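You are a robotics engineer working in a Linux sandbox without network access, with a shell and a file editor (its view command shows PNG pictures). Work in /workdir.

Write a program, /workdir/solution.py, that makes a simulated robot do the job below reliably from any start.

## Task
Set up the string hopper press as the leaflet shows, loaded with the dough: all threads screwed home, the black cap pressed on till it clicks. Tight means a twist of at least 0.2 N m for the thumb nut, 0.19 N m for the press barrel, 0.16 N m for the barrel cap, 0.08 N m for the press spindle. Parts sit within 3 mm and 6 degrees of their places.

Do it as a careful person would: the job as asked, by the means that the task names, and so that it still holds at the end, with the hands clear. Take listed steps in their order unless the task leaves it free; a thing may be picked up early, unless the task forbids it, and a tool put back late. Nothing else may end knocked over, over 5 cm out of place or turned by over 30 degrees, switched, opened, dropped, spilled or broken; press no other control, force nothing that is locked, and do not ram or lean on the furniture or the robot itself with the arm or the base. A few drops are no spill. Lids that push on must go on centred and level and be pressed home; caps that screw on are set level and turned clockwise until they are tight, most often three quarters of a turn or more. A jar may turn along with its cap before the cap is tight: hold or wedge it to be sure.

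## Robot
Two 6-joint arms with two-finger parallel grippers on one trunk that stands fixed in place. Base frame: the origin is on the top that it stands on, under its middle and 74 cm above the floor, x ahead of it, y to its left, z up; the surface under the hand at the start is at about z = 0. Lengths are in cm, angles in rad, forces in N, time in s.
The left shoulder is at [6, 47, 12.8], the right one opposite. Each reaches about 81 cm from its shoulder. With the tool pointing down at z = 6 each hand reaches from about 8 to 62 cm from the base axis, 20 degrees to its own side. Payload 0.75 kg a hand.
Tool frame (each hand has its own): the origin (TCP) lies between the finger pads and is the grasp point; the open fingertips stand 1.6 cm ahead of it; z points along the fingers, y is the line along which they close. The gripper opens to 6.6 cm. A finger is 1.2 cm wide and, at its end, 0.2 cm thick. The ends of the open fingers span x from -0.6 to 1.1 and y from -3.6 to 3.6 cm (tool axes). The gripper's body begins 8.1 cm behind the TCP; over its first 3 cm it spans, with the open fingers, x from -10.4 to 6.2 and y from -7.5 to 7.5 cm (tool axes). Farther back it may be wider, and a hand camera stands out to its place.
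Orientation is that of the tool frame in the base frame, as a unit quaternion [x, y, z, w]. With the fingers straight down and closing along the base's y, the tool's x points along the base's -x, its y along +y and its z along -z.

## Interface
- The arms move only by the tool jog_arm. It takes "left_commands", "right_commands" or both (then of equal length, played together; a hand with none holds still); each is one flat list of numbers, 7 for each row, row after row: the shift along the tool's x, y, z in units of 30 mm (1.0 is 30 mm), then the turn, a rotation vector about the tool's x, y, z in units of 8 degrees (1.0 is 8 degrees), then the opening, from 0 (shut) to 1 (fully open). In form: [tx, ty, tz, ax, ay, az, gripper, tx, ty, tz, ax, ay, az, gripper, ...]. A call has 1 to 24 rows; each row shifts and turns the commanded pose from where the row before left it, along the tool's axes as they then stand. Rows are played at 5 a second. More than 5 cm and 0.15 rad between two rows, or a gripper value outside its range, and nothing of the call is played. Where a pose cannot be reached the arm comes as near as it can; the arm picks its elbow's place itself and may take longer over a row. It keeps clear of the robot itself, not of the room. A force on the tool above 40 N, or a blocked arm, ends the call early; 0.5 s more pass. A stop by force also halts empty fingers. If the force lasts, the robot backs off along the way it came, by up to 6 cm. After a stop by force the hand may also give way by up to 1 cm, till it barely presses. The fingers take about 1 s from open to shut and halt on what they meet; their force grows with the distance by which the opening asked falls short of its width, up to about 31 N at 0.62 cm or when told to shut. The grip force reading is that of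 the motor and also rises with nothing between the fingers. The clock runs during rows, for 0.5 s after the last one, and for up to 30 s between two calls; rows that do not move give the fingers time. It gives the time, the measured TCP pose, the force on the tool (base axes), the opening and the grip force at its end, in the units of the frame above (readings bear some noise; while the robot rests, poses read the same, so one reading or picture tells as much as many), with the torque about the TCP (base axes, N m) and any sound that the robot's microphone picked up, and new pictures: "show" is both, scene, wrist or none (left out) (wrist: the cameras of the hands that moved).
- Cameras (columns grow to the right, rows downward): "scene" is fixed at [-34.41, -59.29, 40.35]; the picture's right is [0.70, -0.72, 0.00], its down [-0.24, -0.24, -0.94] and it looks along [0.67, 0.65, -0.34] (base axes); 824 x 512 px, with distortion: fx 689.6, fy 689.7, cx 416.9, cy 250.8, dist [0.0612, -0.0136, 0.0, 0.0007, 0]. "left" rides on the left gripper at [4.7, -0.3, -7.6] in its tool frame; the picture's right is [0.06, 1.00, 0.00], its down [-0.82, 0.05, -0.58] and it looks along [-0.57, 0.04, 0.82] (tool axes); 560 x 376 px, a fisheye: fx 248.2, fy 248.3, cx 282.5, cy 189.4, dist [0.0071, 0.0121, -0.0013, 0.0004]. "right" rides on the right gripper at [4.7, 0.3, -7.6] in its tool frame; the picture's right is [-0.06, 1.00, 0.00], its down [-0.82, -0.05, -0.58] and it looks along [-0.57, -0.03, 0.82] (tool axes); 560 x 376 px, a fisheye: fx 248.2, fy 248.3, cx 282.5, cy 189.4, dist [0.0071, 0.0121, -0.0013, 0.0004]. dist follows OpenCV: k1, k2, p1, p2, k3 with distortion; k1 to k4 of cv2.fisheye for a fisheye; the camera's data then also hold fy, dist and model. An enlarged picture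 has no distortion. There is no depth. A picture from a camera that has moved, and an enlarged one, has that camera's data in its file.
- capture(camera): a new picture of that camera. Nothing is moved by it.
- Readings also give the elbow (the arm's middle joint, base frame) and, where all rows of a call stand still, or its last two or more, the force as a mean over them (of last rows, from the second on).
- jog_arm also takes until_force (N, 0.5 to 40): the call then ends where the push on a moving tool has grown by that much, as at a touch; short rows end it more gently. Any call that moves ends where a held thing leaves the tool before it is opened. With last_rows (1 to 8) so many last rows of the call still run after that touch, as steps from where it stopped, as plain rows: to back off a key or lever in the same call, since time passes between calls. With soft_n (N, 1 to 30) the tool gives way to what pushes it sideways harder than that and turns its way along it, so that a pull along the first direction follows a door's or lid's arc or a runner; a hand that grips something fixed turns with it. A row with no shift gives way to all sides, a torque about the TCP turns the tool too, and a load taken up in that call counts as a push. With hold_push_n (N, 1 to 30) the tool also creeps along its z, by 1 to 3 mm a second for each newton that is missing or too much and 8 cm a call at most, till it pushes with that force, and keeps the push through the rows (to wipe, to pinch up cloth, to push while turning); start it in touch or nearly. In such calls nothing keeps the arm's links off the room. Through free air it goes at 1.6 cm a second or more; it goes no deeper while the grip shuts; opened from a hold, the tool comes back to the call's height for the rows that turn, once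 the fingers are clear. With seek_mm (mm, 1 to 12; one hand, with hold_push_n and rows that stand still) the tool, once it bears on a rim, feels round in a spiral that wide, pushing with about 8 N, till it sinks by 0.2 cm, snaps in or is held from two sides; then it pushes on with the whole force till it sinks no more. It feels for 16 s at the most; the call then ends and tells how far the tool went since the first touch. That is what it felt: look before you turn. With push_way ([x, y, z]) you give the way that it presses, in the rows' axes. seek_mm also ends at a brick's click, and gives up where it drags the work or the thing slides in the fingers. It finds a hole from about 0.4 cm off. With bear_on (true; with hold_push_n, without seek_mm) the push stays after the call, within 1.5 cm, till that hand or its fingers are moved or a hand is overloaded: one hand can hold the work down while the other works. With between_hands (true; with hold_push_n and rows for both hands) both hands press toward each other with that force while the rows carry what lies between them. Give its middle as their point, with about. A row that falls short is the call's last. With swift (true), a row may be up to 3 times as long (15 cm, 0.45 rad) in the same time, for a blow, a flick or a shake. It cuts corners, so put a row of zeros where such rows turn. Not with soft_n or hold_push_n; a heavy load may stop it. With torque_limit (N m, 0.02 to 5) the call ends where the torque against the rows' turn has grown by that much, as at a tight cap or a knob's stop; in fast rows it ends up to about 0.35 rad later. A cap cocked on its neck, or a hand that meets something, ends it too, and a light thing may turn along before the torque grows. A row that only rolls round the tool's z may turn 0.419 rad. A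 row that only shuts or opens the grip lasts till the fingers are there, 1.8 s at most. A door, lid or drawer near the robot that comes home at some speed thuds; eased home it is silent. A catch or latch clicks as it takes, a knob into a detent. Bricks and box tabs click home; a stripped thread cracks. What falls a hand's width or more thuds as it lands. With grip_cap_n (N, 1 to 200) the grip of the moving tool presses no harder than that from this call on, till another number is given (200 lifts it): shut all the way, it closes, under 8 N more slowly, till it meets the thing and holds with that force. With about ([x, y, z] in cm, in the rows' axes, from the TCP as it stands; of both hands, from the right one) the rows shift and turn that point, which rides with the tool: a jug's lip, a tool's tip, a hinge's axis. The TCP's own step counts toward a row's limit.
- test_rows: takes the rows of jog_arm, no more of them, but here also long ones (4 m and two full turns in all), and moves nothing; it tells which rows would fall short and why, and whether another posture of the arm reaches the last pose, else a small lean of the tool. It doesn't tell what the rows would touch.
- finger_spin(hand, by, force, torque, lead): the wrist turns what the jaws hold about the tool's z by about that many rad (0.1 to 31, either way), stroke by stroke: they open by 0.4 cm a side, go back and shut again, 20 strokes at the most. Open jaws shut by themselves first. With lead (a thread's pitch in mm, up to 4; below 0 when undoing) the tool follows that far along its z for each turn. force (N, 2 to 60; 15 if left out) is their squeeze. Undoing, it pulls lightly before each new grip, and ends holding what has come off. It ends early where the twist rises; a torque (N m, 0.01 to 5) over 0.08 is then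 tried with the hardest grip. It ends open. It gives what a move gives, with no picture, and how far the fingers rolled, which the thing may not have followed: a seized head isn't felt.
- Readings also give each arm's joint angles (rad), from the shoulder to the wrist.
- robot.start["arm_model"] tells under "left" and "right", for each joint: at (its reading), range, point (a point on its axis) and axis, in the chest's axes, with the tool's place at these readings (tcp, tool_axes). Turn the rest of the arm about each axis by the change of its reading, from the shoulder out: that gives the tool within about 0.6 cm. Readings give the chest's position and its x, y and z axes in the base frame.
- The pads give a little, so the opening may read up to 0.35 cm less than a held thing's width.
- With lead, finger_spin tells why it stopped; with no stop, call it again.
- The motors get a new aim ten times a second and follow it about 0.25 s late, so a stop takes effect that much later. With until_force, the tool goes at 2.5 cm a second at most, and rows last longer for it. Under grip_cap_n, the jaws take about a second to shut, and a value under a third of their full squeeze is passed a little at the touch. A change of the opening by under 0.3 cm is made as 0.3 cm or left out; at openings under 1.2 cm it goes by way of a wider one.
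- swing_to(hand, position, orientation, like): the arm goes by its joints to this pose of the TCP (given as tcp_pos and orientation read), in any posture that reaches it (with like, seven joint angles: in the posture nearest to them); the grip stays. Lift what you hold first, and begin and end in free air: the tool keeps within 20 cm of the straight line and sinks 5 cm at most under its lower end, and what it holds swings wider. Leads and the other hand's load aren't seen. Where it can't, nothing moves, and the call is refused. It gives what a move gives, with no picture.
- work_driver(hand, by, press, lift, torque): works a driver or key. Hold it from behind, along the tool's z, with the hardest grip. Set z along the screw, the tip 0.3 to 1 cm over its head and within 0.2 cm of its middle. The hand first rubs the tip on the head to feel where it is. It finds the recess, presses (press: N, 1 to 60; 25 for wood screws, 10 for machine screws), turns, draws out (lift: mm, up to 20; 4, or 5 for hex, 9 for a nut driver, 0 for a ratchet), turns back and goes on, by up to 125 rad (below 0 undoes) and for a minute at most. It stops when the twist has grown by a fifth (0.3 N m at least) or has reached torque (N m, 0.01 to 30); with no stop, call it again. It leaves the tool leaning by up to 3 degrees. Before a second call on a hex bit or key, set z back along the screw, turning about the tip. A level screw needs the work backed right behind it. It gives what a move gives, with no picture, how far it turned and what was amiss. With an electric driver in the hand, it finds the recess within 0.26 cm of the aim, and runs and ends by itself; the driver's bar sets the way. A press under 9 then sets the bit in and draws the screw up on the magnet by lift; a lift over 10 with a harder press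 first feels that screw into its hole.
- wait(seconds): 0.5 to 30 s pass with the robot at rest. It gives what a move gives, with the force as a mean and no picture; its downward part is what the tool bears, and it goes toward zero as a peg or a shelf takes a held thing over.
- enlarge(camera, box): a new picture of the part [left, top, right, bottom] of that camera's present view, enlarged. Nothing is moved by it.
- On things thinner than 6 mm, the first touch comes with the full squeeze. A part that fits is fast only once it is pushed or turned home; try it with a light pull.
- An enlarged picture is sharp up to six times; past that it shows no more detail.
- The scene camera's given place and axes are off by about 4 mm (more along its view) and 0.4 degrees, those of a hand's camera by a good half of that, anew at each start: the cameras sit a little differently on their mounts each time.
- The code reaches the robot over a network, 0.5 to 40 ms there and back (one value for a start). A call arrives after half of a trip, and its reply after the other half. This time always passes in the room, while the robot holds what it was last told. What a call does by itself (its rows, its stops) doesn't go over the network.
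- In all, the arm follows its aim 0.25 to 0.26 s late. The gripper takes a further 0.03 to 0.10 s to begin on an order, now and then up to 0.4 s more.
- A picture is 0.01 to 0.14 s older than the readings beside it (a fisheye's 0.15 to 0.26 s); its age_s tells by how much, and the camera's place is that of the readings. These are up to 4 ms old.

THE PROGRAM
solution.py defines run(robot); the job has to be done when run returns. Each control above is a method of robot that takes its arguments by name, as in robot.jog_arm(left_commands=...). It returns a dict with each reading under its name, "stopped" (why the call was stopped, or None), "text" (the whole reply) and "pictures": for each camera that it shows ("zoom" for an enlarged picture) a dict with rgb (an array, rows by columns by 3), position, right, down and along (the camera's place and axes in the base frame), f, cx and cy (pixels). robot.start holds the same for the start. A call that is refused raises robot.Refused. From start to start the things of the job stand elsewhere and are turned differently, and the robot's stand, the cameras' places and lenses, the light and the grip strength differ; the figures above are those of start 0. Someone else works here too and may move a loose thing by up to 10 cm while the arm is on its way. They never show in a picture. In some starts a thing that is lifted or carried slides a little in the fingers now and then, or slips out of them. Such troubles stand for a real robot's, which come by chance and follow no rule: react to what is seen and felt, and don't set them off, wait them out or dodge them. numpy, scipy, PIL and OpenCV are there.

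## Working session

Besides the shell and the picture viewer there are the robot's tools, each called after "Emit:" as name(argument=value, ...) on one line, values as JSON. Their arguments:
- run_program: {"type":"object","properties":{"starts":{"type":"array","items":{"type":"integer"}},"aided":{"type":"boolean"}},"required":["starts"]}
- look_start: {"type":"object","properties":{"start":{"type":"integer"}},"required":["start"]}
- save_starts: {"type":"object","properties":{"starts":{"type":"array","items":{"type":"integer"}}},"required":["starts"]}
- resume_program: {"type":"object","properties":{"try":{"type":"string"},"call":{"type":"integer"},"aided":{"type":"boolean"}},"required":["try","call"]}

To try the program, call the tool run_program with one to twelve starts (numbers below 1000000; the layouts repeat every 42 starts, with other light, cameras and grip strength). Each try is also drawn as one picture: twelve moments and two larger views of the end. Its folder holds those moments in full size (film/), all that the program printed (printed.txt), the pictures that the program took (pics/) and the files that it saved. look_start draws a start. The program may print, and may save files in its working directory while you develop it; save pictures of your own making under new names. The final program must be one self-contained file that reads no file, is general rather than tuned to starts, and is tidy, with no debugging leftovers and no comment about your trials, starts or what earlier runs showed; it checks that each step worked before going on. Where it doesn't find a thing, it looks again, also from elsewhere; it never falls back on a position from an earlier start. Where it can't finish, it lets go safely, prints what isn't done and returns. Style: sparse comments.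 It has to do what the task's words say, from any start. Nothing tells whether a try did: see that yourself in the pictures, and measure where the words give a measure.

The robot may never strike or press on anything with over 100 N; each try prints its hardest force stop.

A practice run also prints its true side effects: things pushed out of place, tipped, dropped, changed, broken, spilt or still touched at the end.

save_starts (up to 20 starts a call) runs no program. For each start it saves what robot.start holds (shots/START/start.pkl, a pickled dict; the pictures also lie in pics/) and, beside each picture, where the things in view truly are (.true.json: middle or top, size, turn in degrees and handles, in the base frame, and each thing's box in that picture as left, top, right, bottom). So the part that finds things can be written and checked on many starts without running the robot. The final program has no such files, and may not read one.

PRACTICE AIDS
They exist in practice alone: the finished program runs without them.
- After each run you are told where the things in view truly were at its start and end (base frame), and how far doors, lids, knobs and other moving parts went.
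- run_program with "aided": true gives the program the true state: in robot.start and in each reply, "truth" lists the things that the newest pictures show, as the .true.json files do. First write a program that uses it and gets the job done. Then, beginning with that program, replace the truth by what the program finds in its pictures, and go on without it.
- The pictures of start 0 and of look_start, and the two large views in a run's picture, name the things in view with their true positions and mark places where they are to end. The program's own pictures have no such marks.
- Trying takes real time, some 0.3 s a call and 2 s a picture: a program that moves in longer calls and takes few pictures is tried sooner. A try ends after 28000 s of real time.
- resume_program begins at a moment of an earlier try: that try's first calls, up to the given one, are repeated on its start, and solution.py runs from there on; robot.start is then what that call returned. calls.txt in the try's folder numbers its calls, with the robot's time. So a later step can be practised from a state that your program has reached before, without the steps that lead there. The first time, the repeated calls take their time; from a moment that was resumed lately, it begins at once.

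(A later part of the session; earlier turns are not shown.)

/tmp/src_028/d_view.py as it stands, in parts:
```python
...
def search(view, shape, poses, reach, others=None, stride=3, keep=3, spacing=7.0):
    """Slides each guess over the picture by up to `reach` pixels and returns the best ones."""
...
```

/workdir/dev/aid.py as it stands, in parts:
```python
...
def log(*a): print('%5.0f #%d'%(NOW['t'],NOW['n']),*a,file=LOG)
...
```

```bash
cd /workdir && awk '/===== cap/,/===== spindle/' runs/031_start2/log.txt | grep -v "tighten\|held\|SAVED" | cut -c1-160 | head -70
```

```text
 2444 #2633 ===== cap
 2458 #2641 study cap r 0.71 n552 [ 0.87 -1.74  0.15] [0.1 0.2 0. ] ERR [0.65 0.56 0.25] tilt 0/0
 2467 #2646 cap r 0.69 n474 [ 0.09  0.01 -0.04] [ 0.  -0.1 -0. ] ERR [0.73 0.57 0.21] tilt 0/0
 2475 #2653 settled r off [0.02 0.07 0.02] [-0.1 -0.2  0. ] gap 3.91 sq 0.1 F [ 1. -1. -5.]
 2476 #2654 rested r off [0.07 0.11 0.04] [-0.1 -0.3  0. ] gap 3.91 sq 0.0 F [-2. -1. -2.]
 2477 #2655 grip r off [0.12 0.12 0.07] [-0.1 -0.4  0.1] gap 2.46 sq 22.8 F [-3. -3. -1.]
 2491 #2662 station r 0.44 n520 [-0.04  0.15 -0.17] [ 0.2  0.1 -0.8] ERR [-0.56  0.58 -0.08] tilt 0/0 dyaw 0
 2491 #2663 mate r 0.60 n599 [ 0.06 -0.06  0.18] [ 0.1 -0.1  0. ] 
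 2507 #2679 hover r off [ 0.01 -0.03  0.02] [ 0.2 -0.  -0.2] gap 2.46 sq 23.4 F [-2. -4. -6.]
 2509 #2680 dip r off [0.08 0.11 0.54] [ 0.6 -0.3  0.1] gap 2.46 sq 22.3 F [1. 1. 3.] 0.6200000000000001
 2511 #2681 sink r off [-0.1  -0.04 -0.13] [ 0.8 -0.2  0.1] gap 2.46 sq 22.8 F [ 7. 19.  3.] 0.3
 2515 #2685 stroke [0.] z 19.44 q5 0.13 T 0.03 gap 2.46 sq 23 [ 4. 10. -0.]
 2518 #2687 stroke [0.] z 19.59 q5 2.84 T 0.01 gap 2.46 sq 22 [ 7. 15.  1.]
 2518 #2687 height [0.88 0.86] z 19.59 q5 2.84 T 0.01 gap 2.46 sq 22 [ 7. 15.  1.]
 2526 #2693 regrip r 0.56 n1033 [ 0.06  0.13 -0.21] [ 0.  -0.1  0. ] 
 2528 #2695 centred r off [-0.02  0.01  0.01] [ 0.2 -0.4 -0.1] gap 3.84 sq 0.0 F [ -6. -14.  -5.]
 2533 #2699 stroke [0.] z 19.51 q5 -0.01 T 0.00 gap 2.46 sq 23 [-0. -1. -7.]
 2537 #2701 stroke [0.] z 19.78 q5 2.84 T 0.01 gap 2.46 sq 23 [ 6. 15.  2.]
 2537 #2701 height [1.23 1.77] z 19.78 q5 2.84 T 0.01 gap 2.46 sq 23 [ 6. 15.  2.]
 2543 #2707 regrip r 0.30 n1009 [ 0.2  -0.04 -0.63] [-0.   0.2 -0.3] 
 2545 #2709 centred r off [-0.03  0.04 -0.03] [-0.1 -0.4  0.1] gap 3.84 sq 0.1 F [ -4. -15.  -6.]
 2550 #2713 stroke [0.] z 19.71 q5 -0.01 T -0.01 gap 2.46 sq 23 [ 4. 10.  0.]
 2554 #2715 stroke [0.] z 20.08 q5 2.84 T 0.01 gap 2.46 sq 23 [ 6. 15.  2.]
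 2554 #2715 height [1.51 2.67] z 20.08 q5 2.84 T 0.01 gap 2.46 sq 23 [ 6. 15.  2.]
 2561 #2721 regrip r 0.18 n1022 [ 0.07 -0.07 -0.3 ] [ 0.1 -0.1  0. ] 
 2561 #2721 TROUBLE the cap is not seen between the fingers
 2563 #2723 station r 0.42 n556 [ 0.02 -0.05  0.01] [-0.1 -0.1  0.3] ERR [-0.55  0.54 -0.07] tilt 0/0 dyaw 0
 2563 #2724 mate r 0.47 n1144 [ 0.05 -0.08  0.09] [-0.1  0.2  0.3] 
 2563 #2724 seat cap r 0.62 n480 [-0.05 -0.   -0.1 ] [ 0.1 -0.3  0. ] ERR [ 0.02  0.39 -0.01] tilt 0/0
 2563 #2724 verify l [0.12 0.21 0.07 0.  ] [ 0.01 -0.06 -0.1 ]
 2563 #2724 verify l [0.12 0.21 0.07 0.  ] [ 0.01 -0.06 -0.1 ]
 2563 #2724 verify l [0.12 0.21 0.07 0.  ] [ 0.01 -0.06 -0.1 ]
 2577 #2730 station l 0.41 n748 [ 0.01  0.11 -0.19] [ 0.3 -0.2 -0.6] ERR [-0.55  0.5  -0.16] tilt 0/0 dyaw 0
 2580 #2734 regrip l 0.45 n860 [ 0.04 -0.02  0.03] [ 0.1  0.  -0. ] 
 2584 #2736 centred l off [ 0.05 -0.03 -0.06] [-0.1 -0.2 -0.1] gap 3.89 sq 0.0 F [ 1. -1. -3.]
 2590 #2740 stroke [0.] z 18.77 q5 -0.00 T 0.04 gap 2.46 sq 23 [ 0. -1.  4.]
 2595 #2742 stroke [0.] z 18.67 q5 2.83 T 0.08 gap 2.46 sq 23 [ 2. -7.  2.]
 2595 #2742 height [0.41 3.57] z 18.67 q5 2.83 T 0.08 gap 2.46 sq 23 [ 2. -7.  2.]
 2601 #2748 regrip l 0.46 n839 [-0.03  0.05  0.14] [0.1 0.1 0. ] 
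 2603 #2750 centred l off [ 0.05 -0.    0.02] [ 0.2 -0.2  0.1] gap 3.84 sq 0.0 F [-5. 12. -5.]
 2609 #2754 stroke [0.] z 18.86 q5 -0.01 T 0.08 gap 2.56 sq 23 [ 1. -2. -1.]
 2613 #2756 stroke [0.] z 18.77 q5 2.84 T 0.06 gap 2.56 sq 24 [ 1. -5.  3.]
 2613 #2756 height [0.37 4.48] z 18.77 q5 2.84 T 0.06 gap 2.56 sq 24 [ 1. -5.  3.]
 2619 #2762 regrip l 0.49 n834 [-0.02 -0.01  0.04] [ 0.1 -0.  -0. ] 
 2624 #2767 centred l off [-0.05  0.02  0.05] [-0.1 -0.1  0.1] gap 3.86 sq 0.2 F [-2.  5. -1.]
 2629 #2771 stroke [0.] z 18.68 q5 -0.01 T 0.04 gap 2.54 sq 23 [ 0. -4.  0.]
 2633 #2773 stroke [0.] z 18.57 q5 2.84 T 0.05 gap 2.52 sq 22 [0. 0. 1.]
 2633 #2773 height [0.22 5.38] z 18.57 q5 2.84 T 0.05 gap 2.52 sq 22 [0. 0. 1.]
 2639 #2779 regrip l 0.47 n824 [-0.07  0.06 -0.05] [ 0.1 -0.  -0. ] 
 2643 #2783 centred l off [ 0.   -0.01 -0.08] [ 0.3 -0.2  0. ] gap 3.82 sq 0.1 F [ 2. -7. -1.]
 2648 #2787 stroke [1.] z 18.36 q5 -0.94 T -0.37 gap 2.46 sq 23 [ 0. -0.  1.]
 2669 #2841 height [0.37 5.69] z 18.58 q5 -0.34 T -0.06 gap 2.42 sq 23 [ -3.   6. -12.]
 2674 #2847 station l 0.40 n594 [ 0.12  0.06 -0.  ] [ 0.4  0.2 -0.4] ERR [-0.51  0.52 -0.16] tilt 0/0 dyaw 1
 2674 #2848 mate l 0.29 n811 [ 0.07 -0.01  0.06] [-0.   0.   0.3] 
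 2674 #2848 seat cap l 0.59 n522 [-0.02  0.03  0.1 ] [-0.3 -0.6 -0. ] ERR [ 0.09  0.35 -0.01] tilt 0/0
 2674 #2848 verify l [0.12 0.22 0.15 0.  ] [-0.04 -0.04  0.1 ]
 2674 #2848 verify l [0.12 0.22 0.15 0.  ] [-0.04 -0.04  0.1 ]
 2674 #2848 verify l [0.12 0.22 0.15 0.  ] [-0.04 -0.04  0.1 ]
 2674 #2848 ===== spindle
```

```bash
cd /workdir && cat src/d_view.py | sed -n '95,250p'
```

```text
            maps.append(np.where(self.free > 0, m - 0.6 * cv2.blur(m, (8 * spread, 8 * spread)), 0))
        return np.array(maps, np.float32)


def outline(view, shape, pose, spacing, others=None):
    """Visible edges of a shape: points, pixels, outward normals, and the colour inside its contour."""
    local = inverse(pose) @ view.pose
    eye = local[:3, 3]
    p, t, colour, tag = shape.edges(eye, spacing * norm(eye - shape.middle) / view.f[0])
    back = inverse(local)
    pixels = view.pixels(carry(back, p))
    along = view.pixels(carry(back, p + 0.01 * t)) - pixels
    points = carry(pose, p)
    keep = view.shows(pixels)
    if others is not None and keep.any():
        behind = others.first_hit(view.pose[:3, 3], points - view.pose[:3, 3])
        keep &= behind > 0.995
        colour = np.where(np.isinf(behind), colour, 0)
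    return points[keep], pixels[keep], unit(along[keep, ::-1] * [-1, 1]), colour[keep], tag[keep]


def peaks(view, pixels, normals, colour, reach, blur):
    """Edge peaks along each normal: their offsets in pixels and their strengths from 0 to 1."""
    steps = np.arange(-reach, reach + 0.1, 0.5 * blur)
    at = (pixels[:, None] + steps[:, None] * normals[:, None]).astype(np.float32)
    J = cv2.remap(view.tensor(blur), at, None, cv2.INTER_LINEAR)
    nx, ny = normals[:, :1], normals[:, 1:]
    across = J[..., 0] * nx * nx + 2 * J[..., 1] * nx * ny + J[..., 2] * ny * ny
    lead = np.maximum(across - 5 * (J[..., 0] + J[..., 2] - across), 0)[:, 1:-1]
    e = np.sqrt(np.maximum(across, 0))
    a, b, c = e[:, :-2], e[:, 1:-1], e[:, 2:]
    top = (b > a) & (b >= c) & view.shows(at[:, 1:-1], 1)
    offsets = steps[1:-1] + 0.25 * blur * np.where(top, (a - c) / np.minimum(a - 2 * b + c, -1e-9), 0)
    strength = np.where(top, lead / (lead + 1), 0)
    for k in set(colour) - {0}:
        tint = cv2.remap(view.tint(COLOURS[k], blur), at[colour == k], None, cv2.INTER_LINEAR)
        strength[colour == k] *= np.clip(0.3 + 12 * (tint[:, :-2] - tint[:, 2:]), 0.05, 1)
    best = np.argsort(-strength * np.exp(-0.5 * (offsets / reach) ** 2), 1)[:, :5]
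    return np.take_along_axis(offsets, best, 1), np.take_along_axis(strength, best, 1)


def sensitivity(view, points, normals, about):
    """How far each edge point moves along its normal for a shift and a turn about a point."""
    local = carry(inverse(view.pose), points)
    here = view.pixels(local)
    push = np.stack([((view.pixels(local + 1e-3 * axis) - here) * normals).sum(1) for axis in (X, Y, Z)], 1)
    push = push @ view.pose[:3, :3].T * 1e3
    return np.c_[push, cross(points - about, push)]


class Fit:
    def __init__(self, pose, score=0.0, count=0, information=None, stray=0.0):
        self.pose, self.score, self.count, self.stray = pose, score, count, stray
        self.information = np.zeros((6, 6)) if information is None else information

    def merit(self):
        return (self.score - 0.1 - 0.004 * min(self.stray, 20)) * np.sqrt(self.count)


def belief(pose, place, angle, axes=None):
    """Information matrix for a frame known to within `place` cm and `angle` rad along its own axes."""
    R = pose[:3, :3] if axes is None else axes
    information = np.zeros((6, 6))
    information[:3, :3] = R @ np.diag(np.ones(3) / np.square(place)) @ R.T
    information[3:, 3:] = R @ np.diag(np.ones(3) / np.square(angle)) @ R.T
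    return information


def refine(views, shape, pose, prior, slack=6.0, others=None, anchor=None, spacing=5.0, finest=0.9):
    """Pulls a shape's edges onto those of the pictures, from `slack` pixels off."""
    anchor = pose if anchor is None else anchor
    sigma, result = max(slack, finest), Fit(pose)
    for last in range(2):
        while True:
            blur = 2.0 if sigma > 4.5 else 1.0
            found = []
            for view in views:
                points, pixels, normals, colour, _ = outline(view, shape, pose, spacing, others)
                if len(points):
                    found.append((sensitivity(view, points, normals, pose[:3, 3]),
                                  *peaks(view, pixels, normals, colour, 2.5 * sigma + 2, blur)))
            if sum(len(f[0]) for f in found) < 12:
                return Fit(pose)
            J, offsets, strength = [np.concatenate(column) for column in zip(*found)]
            step, off = np.zeros(6), difference(pose, anchor)
            trust = min(0.25, 60 / len(J)) / sigma ** 2
            for _ in range(6):
                miss = offsets - (J @ step)[:, None]
                like = strength * np.exp(-0.5 * (miss / sigma) ** 2)
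                share = like / (like.sum(1, keepdims=True) + 0.25)
                information = (J.T * share.sum(1)) @ J * trust
                step += np.linalg.solve(information + prior, J.T @ (share * miss).sum(1) * trust - prior @ (off + step))
            pose = stepped(pose, step)
            result = Fit(pose, float(like.max(1).mean()), len(J), information, (off + step) @ prior @ (off + step))
            if sigma <= finest:
                break
            sigma = max(finest, sigma * 0.6)
    return result


def search(view, shape, poses, reach, others=None, stride=3, keep=3, spacing=7.0):
    """Slides each guess over the picture by up to `reach` pixels and returns the best ones."""
    maps = view.responses(1.0 if stride < 4 else 2.0, stride + 1 - stride % 2 + 2)
    pad = int(reach) + stride
    padded = np.pad(maps, ((0, 0), (pad, pad), (pad, pad)))
    width, area = padded.shape[2], padded[0].size
    steps = np.arange(-(int(reach) // stride), int(reach) // stride + 1) * stride
    du, dv = (g.ravel() for g in np.meshgrid(steps, steps))
    found = []
    for pose in poses:
        _, pixels, normals, colour, _ = outline(view, shape, pose, spacing, others)
        count = len(pixels)
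        if count < 12:
            continue
        if count > 240:
            some = np.linspace(0, count - 1, 240).astype(int)
            pixels, normals = pixels[some], normals[some]
        way = np.round(np.arctan2(normals[:, 1], normals[:, 0]) / (np.pi / 8)).astype(int) % 8
        u, v = np.round(pixels + pad).astype(int).T
        score = padded.take((way * area + v * width + u)[:, None] + (dv * width + du)).mean(0)
        score -= 0.04 * (du ** 2 + dv ** 2) / max(reach, 1) ** 2
        k, middle = score.argmax(), pixels.mean(0)
        slide = view.pose @ frame(swing(view.rays(middle), view.rays(middle + [du[k], dv[k]]))) @ inverse(view.pose)
        found.append((Fit(slide @ pose, float(score[k]), count), pose))
    return sorted(found, key=lambda f: -f[0].score * f[0].count ** 0.3)[:keep]


def match(views, shape, guesses, place, angle, others=None, axes=None, keep=3):
    """The best fit of a shape that lies about `place` cm and `angle` rad from one of the guesses."""
    view, best = views[-1], Fit(guesses[0])
    if np.max(place) < 0.7:
        best = refine(views, shape, guesses[0], belief(guesses[0], place, angle, axes), 4.0, others)
    scale = view.f[0] / norm(carry(guesses[0], shape.middle) - view.pose[:3, 3])
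    reach = min(2.5 * np.max(place) * scale + 3, 150)
    stride = 2 if reach < 20 else 3 if reach < 45 else 5
    for start, guess in search(view, shape, guesses, reach, others, stride, keep):
        fit = refine(views, shape, start.pose, belief(guess, place, angle, axes), stride + 2.5, others, guess)
        best = max(best, fit, key=Fit.merit)
    return best


def polish(views, shape, fit, guess, place, angle, others=None):
    """Jolts a middling fit, which may have caught on neighbouring edges, in search of a better one near it."""
    prior = belief(guess, place, angle)
    for _ in range(3):
        first, R = fit, swing(Z, unit(carry(fit.pose, shape.middle) - views[-1].pose[:3, 3]))
        jolts = [(0.6 * R[:, 2], 0 * Z), (0 * Z, 0.5 * fit.pose[:3, 2])]
        jolts += [jolt for side in R.T[:2] for jolt in ((0.2 * side, 0 * Z), (0 * Z, 0.2 * side))]
        for by, vector in jolts:
            for sign in (1, -1) if fit.score < 0.62 else ():
                start = moved(turned(fit.pose, sign * vector, shape.middle), sign * by)
                other = refine(views, shape, start, prior, 4.0, others, guess)
                fit = other if other.merit() > 1.02 * fit.merit() else fit
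        if fit is first:
            break
    return fit
```

```bash
cd /workdir && python - <<'E'
import re,glob,numpy as np
S=[];B=[]
for f in sorted(glob.glob('runs/0[23][0-9]*/log.txt')):
    if not re.search('runs/0(2[4-9]|30|31)',f): continue
    for l in open(f):
        m=re.search(r'#(\d+) (station|base) (\w) ([\d.]+) n(\d+) \[(.*?)\] \[(.*?)\] ERR \[(.*?)\].*dyaw (-?\d+)',l)
        if m:
            e=np.array(m[8].split(),float);(S if m[2]=='station' else B).append((float(m[4]),int(m[5]),f[5:-8],m[1],m[6],e,m[9]))
s=np.array([x[0] for x in S]);print(len(s),np.percentile(s,[0.5,1,2,5,10,50]))
for x in sorted(S,key=lambda x:x[0])[:26]: print(x)
print()
for x in sorted(B,key=lambda x:x[0])[:30]: print(x)
E
grep -h -B6 "left the tool; \|held thing left" runs/02[4-9]*/log.txt runs/03*/log.txt | grep -v tighten | cut -c1-130 | tail -90
```

```text
1003 [0.3301 0.35   0.36   0.4    0.43   0.52  ]
(0.17, 450, '031_start2', '1672', ' 1.62 -0.96 -0.12', array([-0.74,  1.61, -0.27]), '10')
(0.28, 461, '031_start2', '3392', ' 0.   -0.06 -0.15', array([-0.5 ,  0.34, -0.13]), '1')
(0.29, 481, '031_start2', '3346', '-0.03  0.02 -0.11', array([-0.52,  0.37, -0.14]), '1')
(0.33, 460, '031_start2', '3207', '-0.1  -0.13  0.02', array([-0.67,  0.39,  0.09]), '-0')
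(0.33, 610, '031_start2', '3417', '-0.08 -0.09  0.03', array([-0.59,  0.49,  0.25]), '0')
(0.33, 611, '031_start2', '3496', '0.09 0.05 0.36', array([-0.51,  0.42,  0.12]), '0')
(0.34, 350, '031_start2', '3164', '-0.05  0.04 -0.09', array([-0.61,  0.39, -0.14]), '0')
(0.34, 443, '031_start2', '3240', '-0.06 -0.09 -0.17', array([-0.6 ,  0.4 , -0.04]), '0')
(0.34, 446, '031_start2', '3458', ' 0.01 -0.1   0.12', array([-0.58,  0.42,  0.23]), '0')
(0.34, 608, '031_start2', '3511', '-0.26  0.11 -0.05', array([-0.59,  0.48,  0.17]), '-0')
(0.35, 456, '027_start4', '1676', ' 0.04 -0.16 -0.25', array([-0.59, -0.15, -0.09]), '-1')
(0.35, 630, '031_start2', '3221', ' 0.17 -0.11  0.19', array([-0.62,  0.4 , -0.01]), '-0')
(0.35, 634, '031_start2', '3236', '0.08 0.12 0.24', array([-0.57,  0.47,  0.18]), '0')
(0.35, 613, '031_start2', '3277', '-0.18  0.24  0.32', array([-0.64,  0.58,  0.13]), '0')
(0.35, 487, '031_start2', '3285', '-0.1  -0.04 -0.07', array([-0.59,  0.36, -0.11]), '1')
(0.35, 629, '031_start2', '3323', '-0.1   0.12  0.34', array([-0.59,  0.56,  0.21]), '0')
(0.35, 617, '031_start2', '3338', '0.1  0.02 0.26', array([-0.55,  0.45,  0.15]), '0')
(0.35, 453, '031_start2', '3342', ' 0.03 -0.07 -0.17', array([-0.56,  0.41, -0.05]), '0')
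(0.35, 453, '031_start2', '3388', ' 0.   -0.12 -0.  ', array([-0.55,  0.41,  0.08]), '0')
(0.35, 604, '031_start2', '3526', '0.36 0.1  0.15', array([-0.36,  0.49,  0.19]), '0')
(0.36, 445, '024_start0', '1520', '-0.18  0.21  0.05', array([-0.21, -0.  , -0.14]), '-1')
(0.36, 437, '028_start24', '1847', '-0.16 -0.04 -0.12', array([-0.86,  0.72, -0.  ]), '1')
(0.36, 766, '031_start2', '2261', ' 0.05  0.03 -0.24', array([-0.51,  0.43, -0.17]), '0')
(0.36, 936, '031_start2', '2265', '-0.01 -0.09 -0.03', array([-0.49,  0.41, -0.13]), '0')
(0.36, 493, '031_start2', '3281', ' 0.05 -0.05 -0.13', array([-0.54,  0.44, -0.07]), '0')
(0.36, 614, '031_start2', '3384', '-0.05  0.13  0.36', array([-0.57,  0.56,  0.15]), '0')

(0.23, 693, '031_start2', '3515', '11.7  12.25  0.34', array([-0.52,  0.45,  0.33]), '1')
(0.25, 710, '031_start2', '3217', '11.88 12.25 -0.24', array([-0.56,  0.57, -0.25]), '1')
(0.25, 673, '031_start2', '3421', '11.91 11.85 -0.29', array([-0.57,  0.54, -0.3 ]), '0')
(0.26, 690, '031_start2', '3170', '11.93 12.22 -0.65', array([-0.58,  0.63, -0.65]), '-0')
(0.26, 683, '031_start2', '3356', '11.93 12.02 -0.28', array([-0.51,  0.48, -0.29]), '0')
(0.27, 645, '031_start2', '3327', '11.95 12.21  0.14', array([-0.53,  0.5 ,  0.13]), '0')
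(0.35, 537, '031_start2', '3540', '12.05 12.23 -0.36', array([-0.64,  0.61, -0.36]), '0')
(0.36, 791, '031_start2', '3330', '11.92 12.02  0.02', array([-0.56,  0.43,  0.02]), '0')
(0.36, 768, '031_start2', '3424', '11.92 11.86 -0.04', array([-0.6 ,  0.42, -0.04]), '0')
(0.36, 779, '031_start2', '3465', '12.08 11.95  0.29', array([-0.53,  0.46,  0.29]), '0')
(0.37, 552, '031_start2', '3180', '11.93 12.15 -0.17', array([-0.6 ,  0.51, -0.17]), '-0')
(0.37, 784, '031_start2', '3214', '12.02 11.93 -0.06', array([-0.57,  0.43, -0.06]), '0')
(0.37, 789, '031_start2', '3228', '12.28 11.88 -0.09', array([-0.53,  0.37, -0.09]), '0')
(0.37, 807, '031_start2', '3247', '11.89 11.98 -0.06', array([-0.64,  0.47, -0.06]), '-0')
(0.37, 756, '031_start2', '3302', '11.87 12.03  0.13', array([-0.6 ,  0.42,  0.13]), '0')
(0.37, 537, '031_start2', '3366', '11.89 12.    0.06', array([-0.59,  0.39,  0.06]), '-0')
(0.37, 781, '031_start2', '3533', '12.19 12.06  0.06', array([-0.54,  0.44,  0.06]), '0')
(0.37, 758, '031_start2', '3536', '12.02 11.98  0.19', array([-0.68,  0.38,  0.19]), '-1')
(0.38, 777, '031_start2', '3176', '11.86 12.09 -0.21', array([-0.67,  0.41, -0.21]), '-0')
(0.38, 806, '031_start2', '3186', '11.99 12.12 -0.03', array([-0.54,  0.44, -0.03]), '1')
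(0.38, 813, '031_start2', '3260', '12.06 12.05 -0.15', array([-0.48,  0.53, -0.15]), '1')
(0.38, 538, '031_start2', '3305', '11.87 11.99 -0.02', array([-0.6 ,  0.41, -0.02]), '0')
(0.38, 778, '031_start2', '3399', '11.88 12.    0.22', array([-0.61,  0.37,  0.22]), '0')
(0.38, 756, '031_start2', '3409', '11.94 12.07  0.23', array([-0.56,  0.46,  0.23]), '0')
(0.38, 532, '031_start2', '3412', '11.93 12.03  0.05', array([-0.56,  0.44,  0.05]), '0')
(0.38, 757, '031_start2', '3475', '12.   12.06  0.46', array([-0.59,  0.57,  0.46]), '0')
(0.38, 526, '031_start2', '3478', '12.   12.02  0.26', array([-0.59,  0.55,  0.26]), '0')
(0.38, 774, '031_start2', '3503', '12.16 12.04  0.07', array([-0.46,  0.38,  0.07]), '0')
(0.38, 770, '031_start2', '3506', '11.95 12.07 -0.02', array([-0.64,  0.42, -0.02]), '-0')
(0.38, 761, '031_start2', '3518', '11.74 12.01  0.13', array([-0.6 ,  0.37,  0.13]), '0')
  425 #304 SAVED saucer cpu 94 rss 418
  438 #312 study saucer l 0.52 n1113 [ 0.01 -0.06  0.06] [ 0.1 -0.1 -0. ] ERR [ 0.28 -0.02  0.21] tilt 0/0
  449 #317 saucer l 0.70 n416 [ 0.01 -0.01 -0.19] [-0.1  0.1 -0. ] ERR [ 0.3  -0.03  0.03] tilt 0/0
  454 #321 grip l off [ 0.11  0.12 -0.01] [ 0.3 -0.1  0.2] gap 0.27 sq 32.8 F [ 3. -1. -0.]
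  456 #322   !! stopped in row 6 (left hand): the held thing left the tool; the commanded pose is now the  []
  456 #322 TROUBLE the left arm was stopped: stopped in row 6 (left hand): the held thing left the tool; the commanded pose is no
--
 1286 #955 seat steel disc r 0.88 n388 [-0.05 -0.04  0.2 ] [ 0.2 -0.2 -0. ] ERR [0.   0.06 0.09] tilt 0/0
 1286 #955 verify r [0.28 0.66 0.06 0.  ] [0.05 0.05 0.2 ]
 1286 #955 ===== dough
 1286 #955 SAVED dough cpu 120 rss 418
 1297 #963 study dough r 0.78 n213 [-0.01  0.02  0.17] [-0.4 -0.7  0. ] ERR [-0.    0.1   0.24] tilt 0/0
 1306 #968 dough r 0.88 n226 [ 0.05 -0.02 -0.07] [-0.1  0.1 -0. ] ERR [0.06 0.09 0.18] tilt 0/0
 1315 #975   !! stopped in row 2 (right hand): the held thing left the tool; the commanded pose is now the []
 1315 #975 TROUBLE the right arm was stopped: stopped in row 2 (right hand): the held thing left the tool; the commanded pose is 
 1328 #985 study dough r 0.55 n244 [ 0.18  0.33 -0.01] [ 0.1 -0.1  0. ] ERR [0.03 0.12 0.16] tilt 0/0
 1339 #990 dough r 0.60 n226 [ 0.01 -0.16 -0.28] [0.1 0.7 0.1] ERR [ 0.07 -0.04 -0.12] tilt 1/0
 1347 #996   !! stopped in row 2 (right hand): the held thing left the tool; the commanded pose is now the []
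 1347 #996 TROUBLE the right arm was stopped: stopped in row 2 (right hand): the held thing left the tool; the commanded pose is 
 1360 #1006 study dough r 0.34 n246 [ 1.1  -0.12  0.31] [-0.8 -1.4 -0. ] ERR [0.21 0.18 0.19] tilt 1/0
 1391 #1032 found dough 1.33 [ 28. -17.   3.] ERR [ 0.1   0.08 -0.03] tilt 0/0
 1391 #1032 looks 6 cpu 125
 1410 #1042 study dough r 0.50 n217 [-0.13 -0.06  0.22] [ 0.1 -0.   0.3] ERR [-0.03  0.02  0.2 ] tilt 0/0
 1424 #1048 dough r 0.58 n178 [ 0.15  0.42 -0.85] [ 0.5 -0.1  0. ] ERR [ 0.12  0.42 -0.65] tilt 0/0
 1429 #1052   !! stopped in row 2 (right hand): the held thing left the tool; the commanded pose is now the []
 1429 #1052 TROUBLE the right arm was stopped: stopped in row 2 (right hand): the held thing left the tool; the commanded pose is 
--
  678 #586 verify l [1.17 0.12 0.09 0.  ] [-0.16 -0.24  0.04]
  678 #586 verify l [1.12 0.07 0.06 0.  ] [-0.17 -0.22  0.02]
  678 #586 TROUBLE the saucer does not sit right
  688 #594 study saucer l 0.55 n1081 [0.12 0.04 0.06] [   0.8   -0.2 -176.8] ERR [-0.09  0.28  0.06] tilt 0/0
  702 #604 saucer r 0.73 n431 [-0.08 -0.08  0.32] [ 0.1 -0.1  0. ] ERR [-0.17  0.2   0.39] tilt 0/0
  709 #611 grip r off [0.16 0.16 0.3 ] [0.  0.3 0. ] gap 0.14 sq 22.8 F [-1. -4. -0.]
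  711 #612   !! stopped in row 6 (right hand): the held thing left the tool; the commanded pose is now the []
  711 #612 TROUBLE the right arm was stopped: stopped in row 6 (right hand): the held thing left the tool; the commanded pose is 
--
 1846 #1738 study spindle r 0.53 n529 [-0.31 -0.02 -0.69] [ -0.5 -14.9   2.3] ERR [0.   0.09 0.15] tilt 81/80
 1856 #1746 relay r [ 46.04 -21.54   1.52] [-0.49  0.85  0.17] spindle (3.2, 3.2, 1.35, 0.405, 31, 1.3, False)
 1865 #1750 spindle r 0.56 n308 [ 0.03  0.06 -0.09] [-1.7  2.2 -0.7] ERR [0.02 0.14 0.07] tilt 81/80
 1873 #1757 settled r off [-0.03  0.06  0.05] [-0.5 -0.2  0.3] gap 2.70 sq 0.0 F [-8. -5. -1.]
 1873 #1758 rested r off [-0.04  0.11  0.13] [-0.5 -0.1  0.3] gap 2.70 sq 0.1 F [-0. -1.  0.]
 1875 #1759 grip r off [-0.04  0.26  0.09] [-0.2 -0.2  0.4] gap 1.13 sq 22.8 F [2. 1. 1.]
 1877 #1760   !! stopped in row 4 (right hand): the held thing left the tool; the commanded pose is now the []
 1877 #1760 TROUBLE the right arm was stopped: stopped in row 4 (right hand): the held thing left the tool; the commanded pose is 
--
  546 #449 bridge l 0.61 n438 [-0.    0.03 -0.03] [-0.2 -0.  -0.2] ERR [-0.17 -0.03  0.15] tilt 0/0 dyaw 0
  556 #457 settled l off [-0.04  0.01  0.01] [ 0.4  0.2 -0. ] gap 6.54 sq 0.0 F [ 7. -2.  1.]
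  556 #458 rested l off [-0.05  0.01  0.04] [ 0.4  0.2 -0. ] gap 6.54 sq 0.0 F [-0.  0. -2.]
  558 #459 grip l off [-0.05 -0.01  0.05] [0.5 0.2 0. ] gap 5.56 sq 32.4 F [ 1.  0. -0.]
  560 #462 held bridge l 0.61 n546 [ 0.1  0.  -0. ] [-0.4 -0.4  0.1] 
  560 #462 held bridge l 0.61 n546 [ 0.1   0.   -0.01] [-0.4 -0.4  0.1] 
  563 #463   !! stopped in row 9 (left hand): the held thing left the tool; the commanded pose is now the  []
  563 #463 TROUBLE the left arm was stopped: stopped in row 9 (left hand): the held thing left the tool; the commanded pose is no
--
  574 #607 bridge l 0.66 n452 [-0.01  0.08 -0.19] [ 0.2 -0.1  0.1] ERR [-0.06  0.02  0.15] tilt 0/0 dyaw -0
  577 #609 settled l off [-0.08  0.06  0.03] [-0.1 -0.2 -0.3] gap 6.60 sq 0.1 F [ 1. -0.  4.]
  578 #610 rested l off [-0.06  0.06  0.01] [-0.3 -0.2 -0.2] gap 6.60 sq 0.0 F [ 4. -3. -1.]
  579 #611 grip l off [-0.09  0.07 -0.  ] [-0.2 -0.2 -0.3] gap 5.59 sq 23.8 F [ 5. -3.  1.]
  582 #614 held bridge l 0.71 n571 [-0.02 -0.    0.01] [ 0.  -0.2 -0.1] 
  582 #614 held bridge l 0.71 n571 [-0.02 -0.    0.01] [ 0.  -0.3 -0.1] 
  586 #615   !! stopped in row 11 (left hand): the held thing left the tool; the commanded pose is now the []
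  586 #615 TROUBLE the left arm was stopped: stopped in row 11 (left hand): the held thing left the tool; the commanded pose is n
--
 1346 #1367 held steel disc r 0.83 n369 [0.01 0.01 0.01] [-0.2  0.1  0.1] 
 1346 #1367 held steel disc r 0.83 n369 [0.01 0.01 0.01] [-0.2  0.1  0. ] 
 1350 #1370 station r 0.56 n591 [ 0.01  0.1  -0.06] [ 0.1 -0.2 -0.1] ERR [-0.12 -0.02  0.03] tilt 0/0 dyaw 0
 1350 #1371 mate r 0.66 n471 [-0.01  0.    0.06] [ 0.  -0.1  0.2] 
 1350 #1372 held steel disc r 0.77 n381 [-0.   -0.   -0.01] [-0.1  0.1 -0. ] 
 1350 #1372 held steel disc r 0.77 n381 [-0.   -0.   -0.01] [-0.1  0.1 -0. ] 
 1353 #1373   !! stopped in row 6 (right hand): the held thing left the tool; the commanded pose is now the []
 1353 #1373 TROUBLE the right arm was stopped: stopped in row 6 (right hand): the held thing left the tool; the commanded pose is 
--
 1430 #1506 SWEEP (0.07, 1.1) sq 24 gap 2.60 dyaw 2.0 | 16 7 9 8 6 5 13 9 28 30 29 40 34 30 31 27 26 27 25 5 10 13 13 16 16 23 24 
 1442 #1518 centred l off [ 0.03  0.02 -0.03] [ 0.1 -0.   0. ] gap 4.11 sq 0.0 F [-3.  8. -4.]
 1466 #1552 SWEEP (0.36, 1.1) sq 24 gap 2.60 dyaw 2.0 | 9 9 11 9 3 7 10 15 25 27 30 37 37 34 34 29 30 32 25 17 14 13 16 14 20 25 2
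 1480 #1567 centred l off [ 0.02 -0.03  0.07] [-0.2 -0.   0.1] gap 4.11 sq 0.1 F [-2.  4.  2.]
 1504 #1601 SWEEP (0.36, 0.5) sq 24 gap 2.63 dyaw 2.0 | 17 15 15 12 12 6 5 4 9 12 22 26 31 36 37 31 31 33 32 30 28 26 12 11 15 24 
 1512 #1609 centred l off [-0.01  0.03  0.05] [ 0.3 -0.1  0.1] gap 4.11 sq 0.1 F [ 0. -2. -1.]
 1536 #1642   !! stopped in row 1 (left hand): the held thing left the tool; the commanded pose is now the  []
--
 1398 #1639   !! stopped in row 1 (left hand): the held thing left the tool; the commanded pose is now the  []
--
 1163 #1247 second nut l 0.36 n198 [0.03 0.03 0.  ] [0.4 0.  0. ] ERR [-0.2   0.02  0.  ] tilt 91/90
 1168 #1250 settled l off [-0.01 -0.03 -0.05] [ 0.1 -0.   0. ] gap 4.09 sq 0.1 F [-1.  2. -1.]
 1168 #1251 rested l off [ 0.   -0.04 -0.06] [-0.  -0.1  0. ] gap 4.09 sq 0.0 F [ 5. -6.  0.]
 1170 #1252 grip l off [ 0.   -0.04 -0.06] [-0. -0. -0.] gap 2.65 sq 32.8 F [ 0. -0. -0.]
 1172 #1255 held second nut l 0.32 n164 [ 0.06 -0.   -0.05] [-0.   0.4 -0.7] 
 1172 #1255 held second nut l 0.31 n164 [ 0.07  0.   -0.06] [-0.1  0.4 -0.6] 
 1174 #1256   !! stopped in row 5 (left hand): the held thing left the tool; the commanded pose is now the  []
 1174 #1256 TROUBLE the left arm was stopped: stopped in row 5 (left hand): the held thing left the tool; the commanded pose is no
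```

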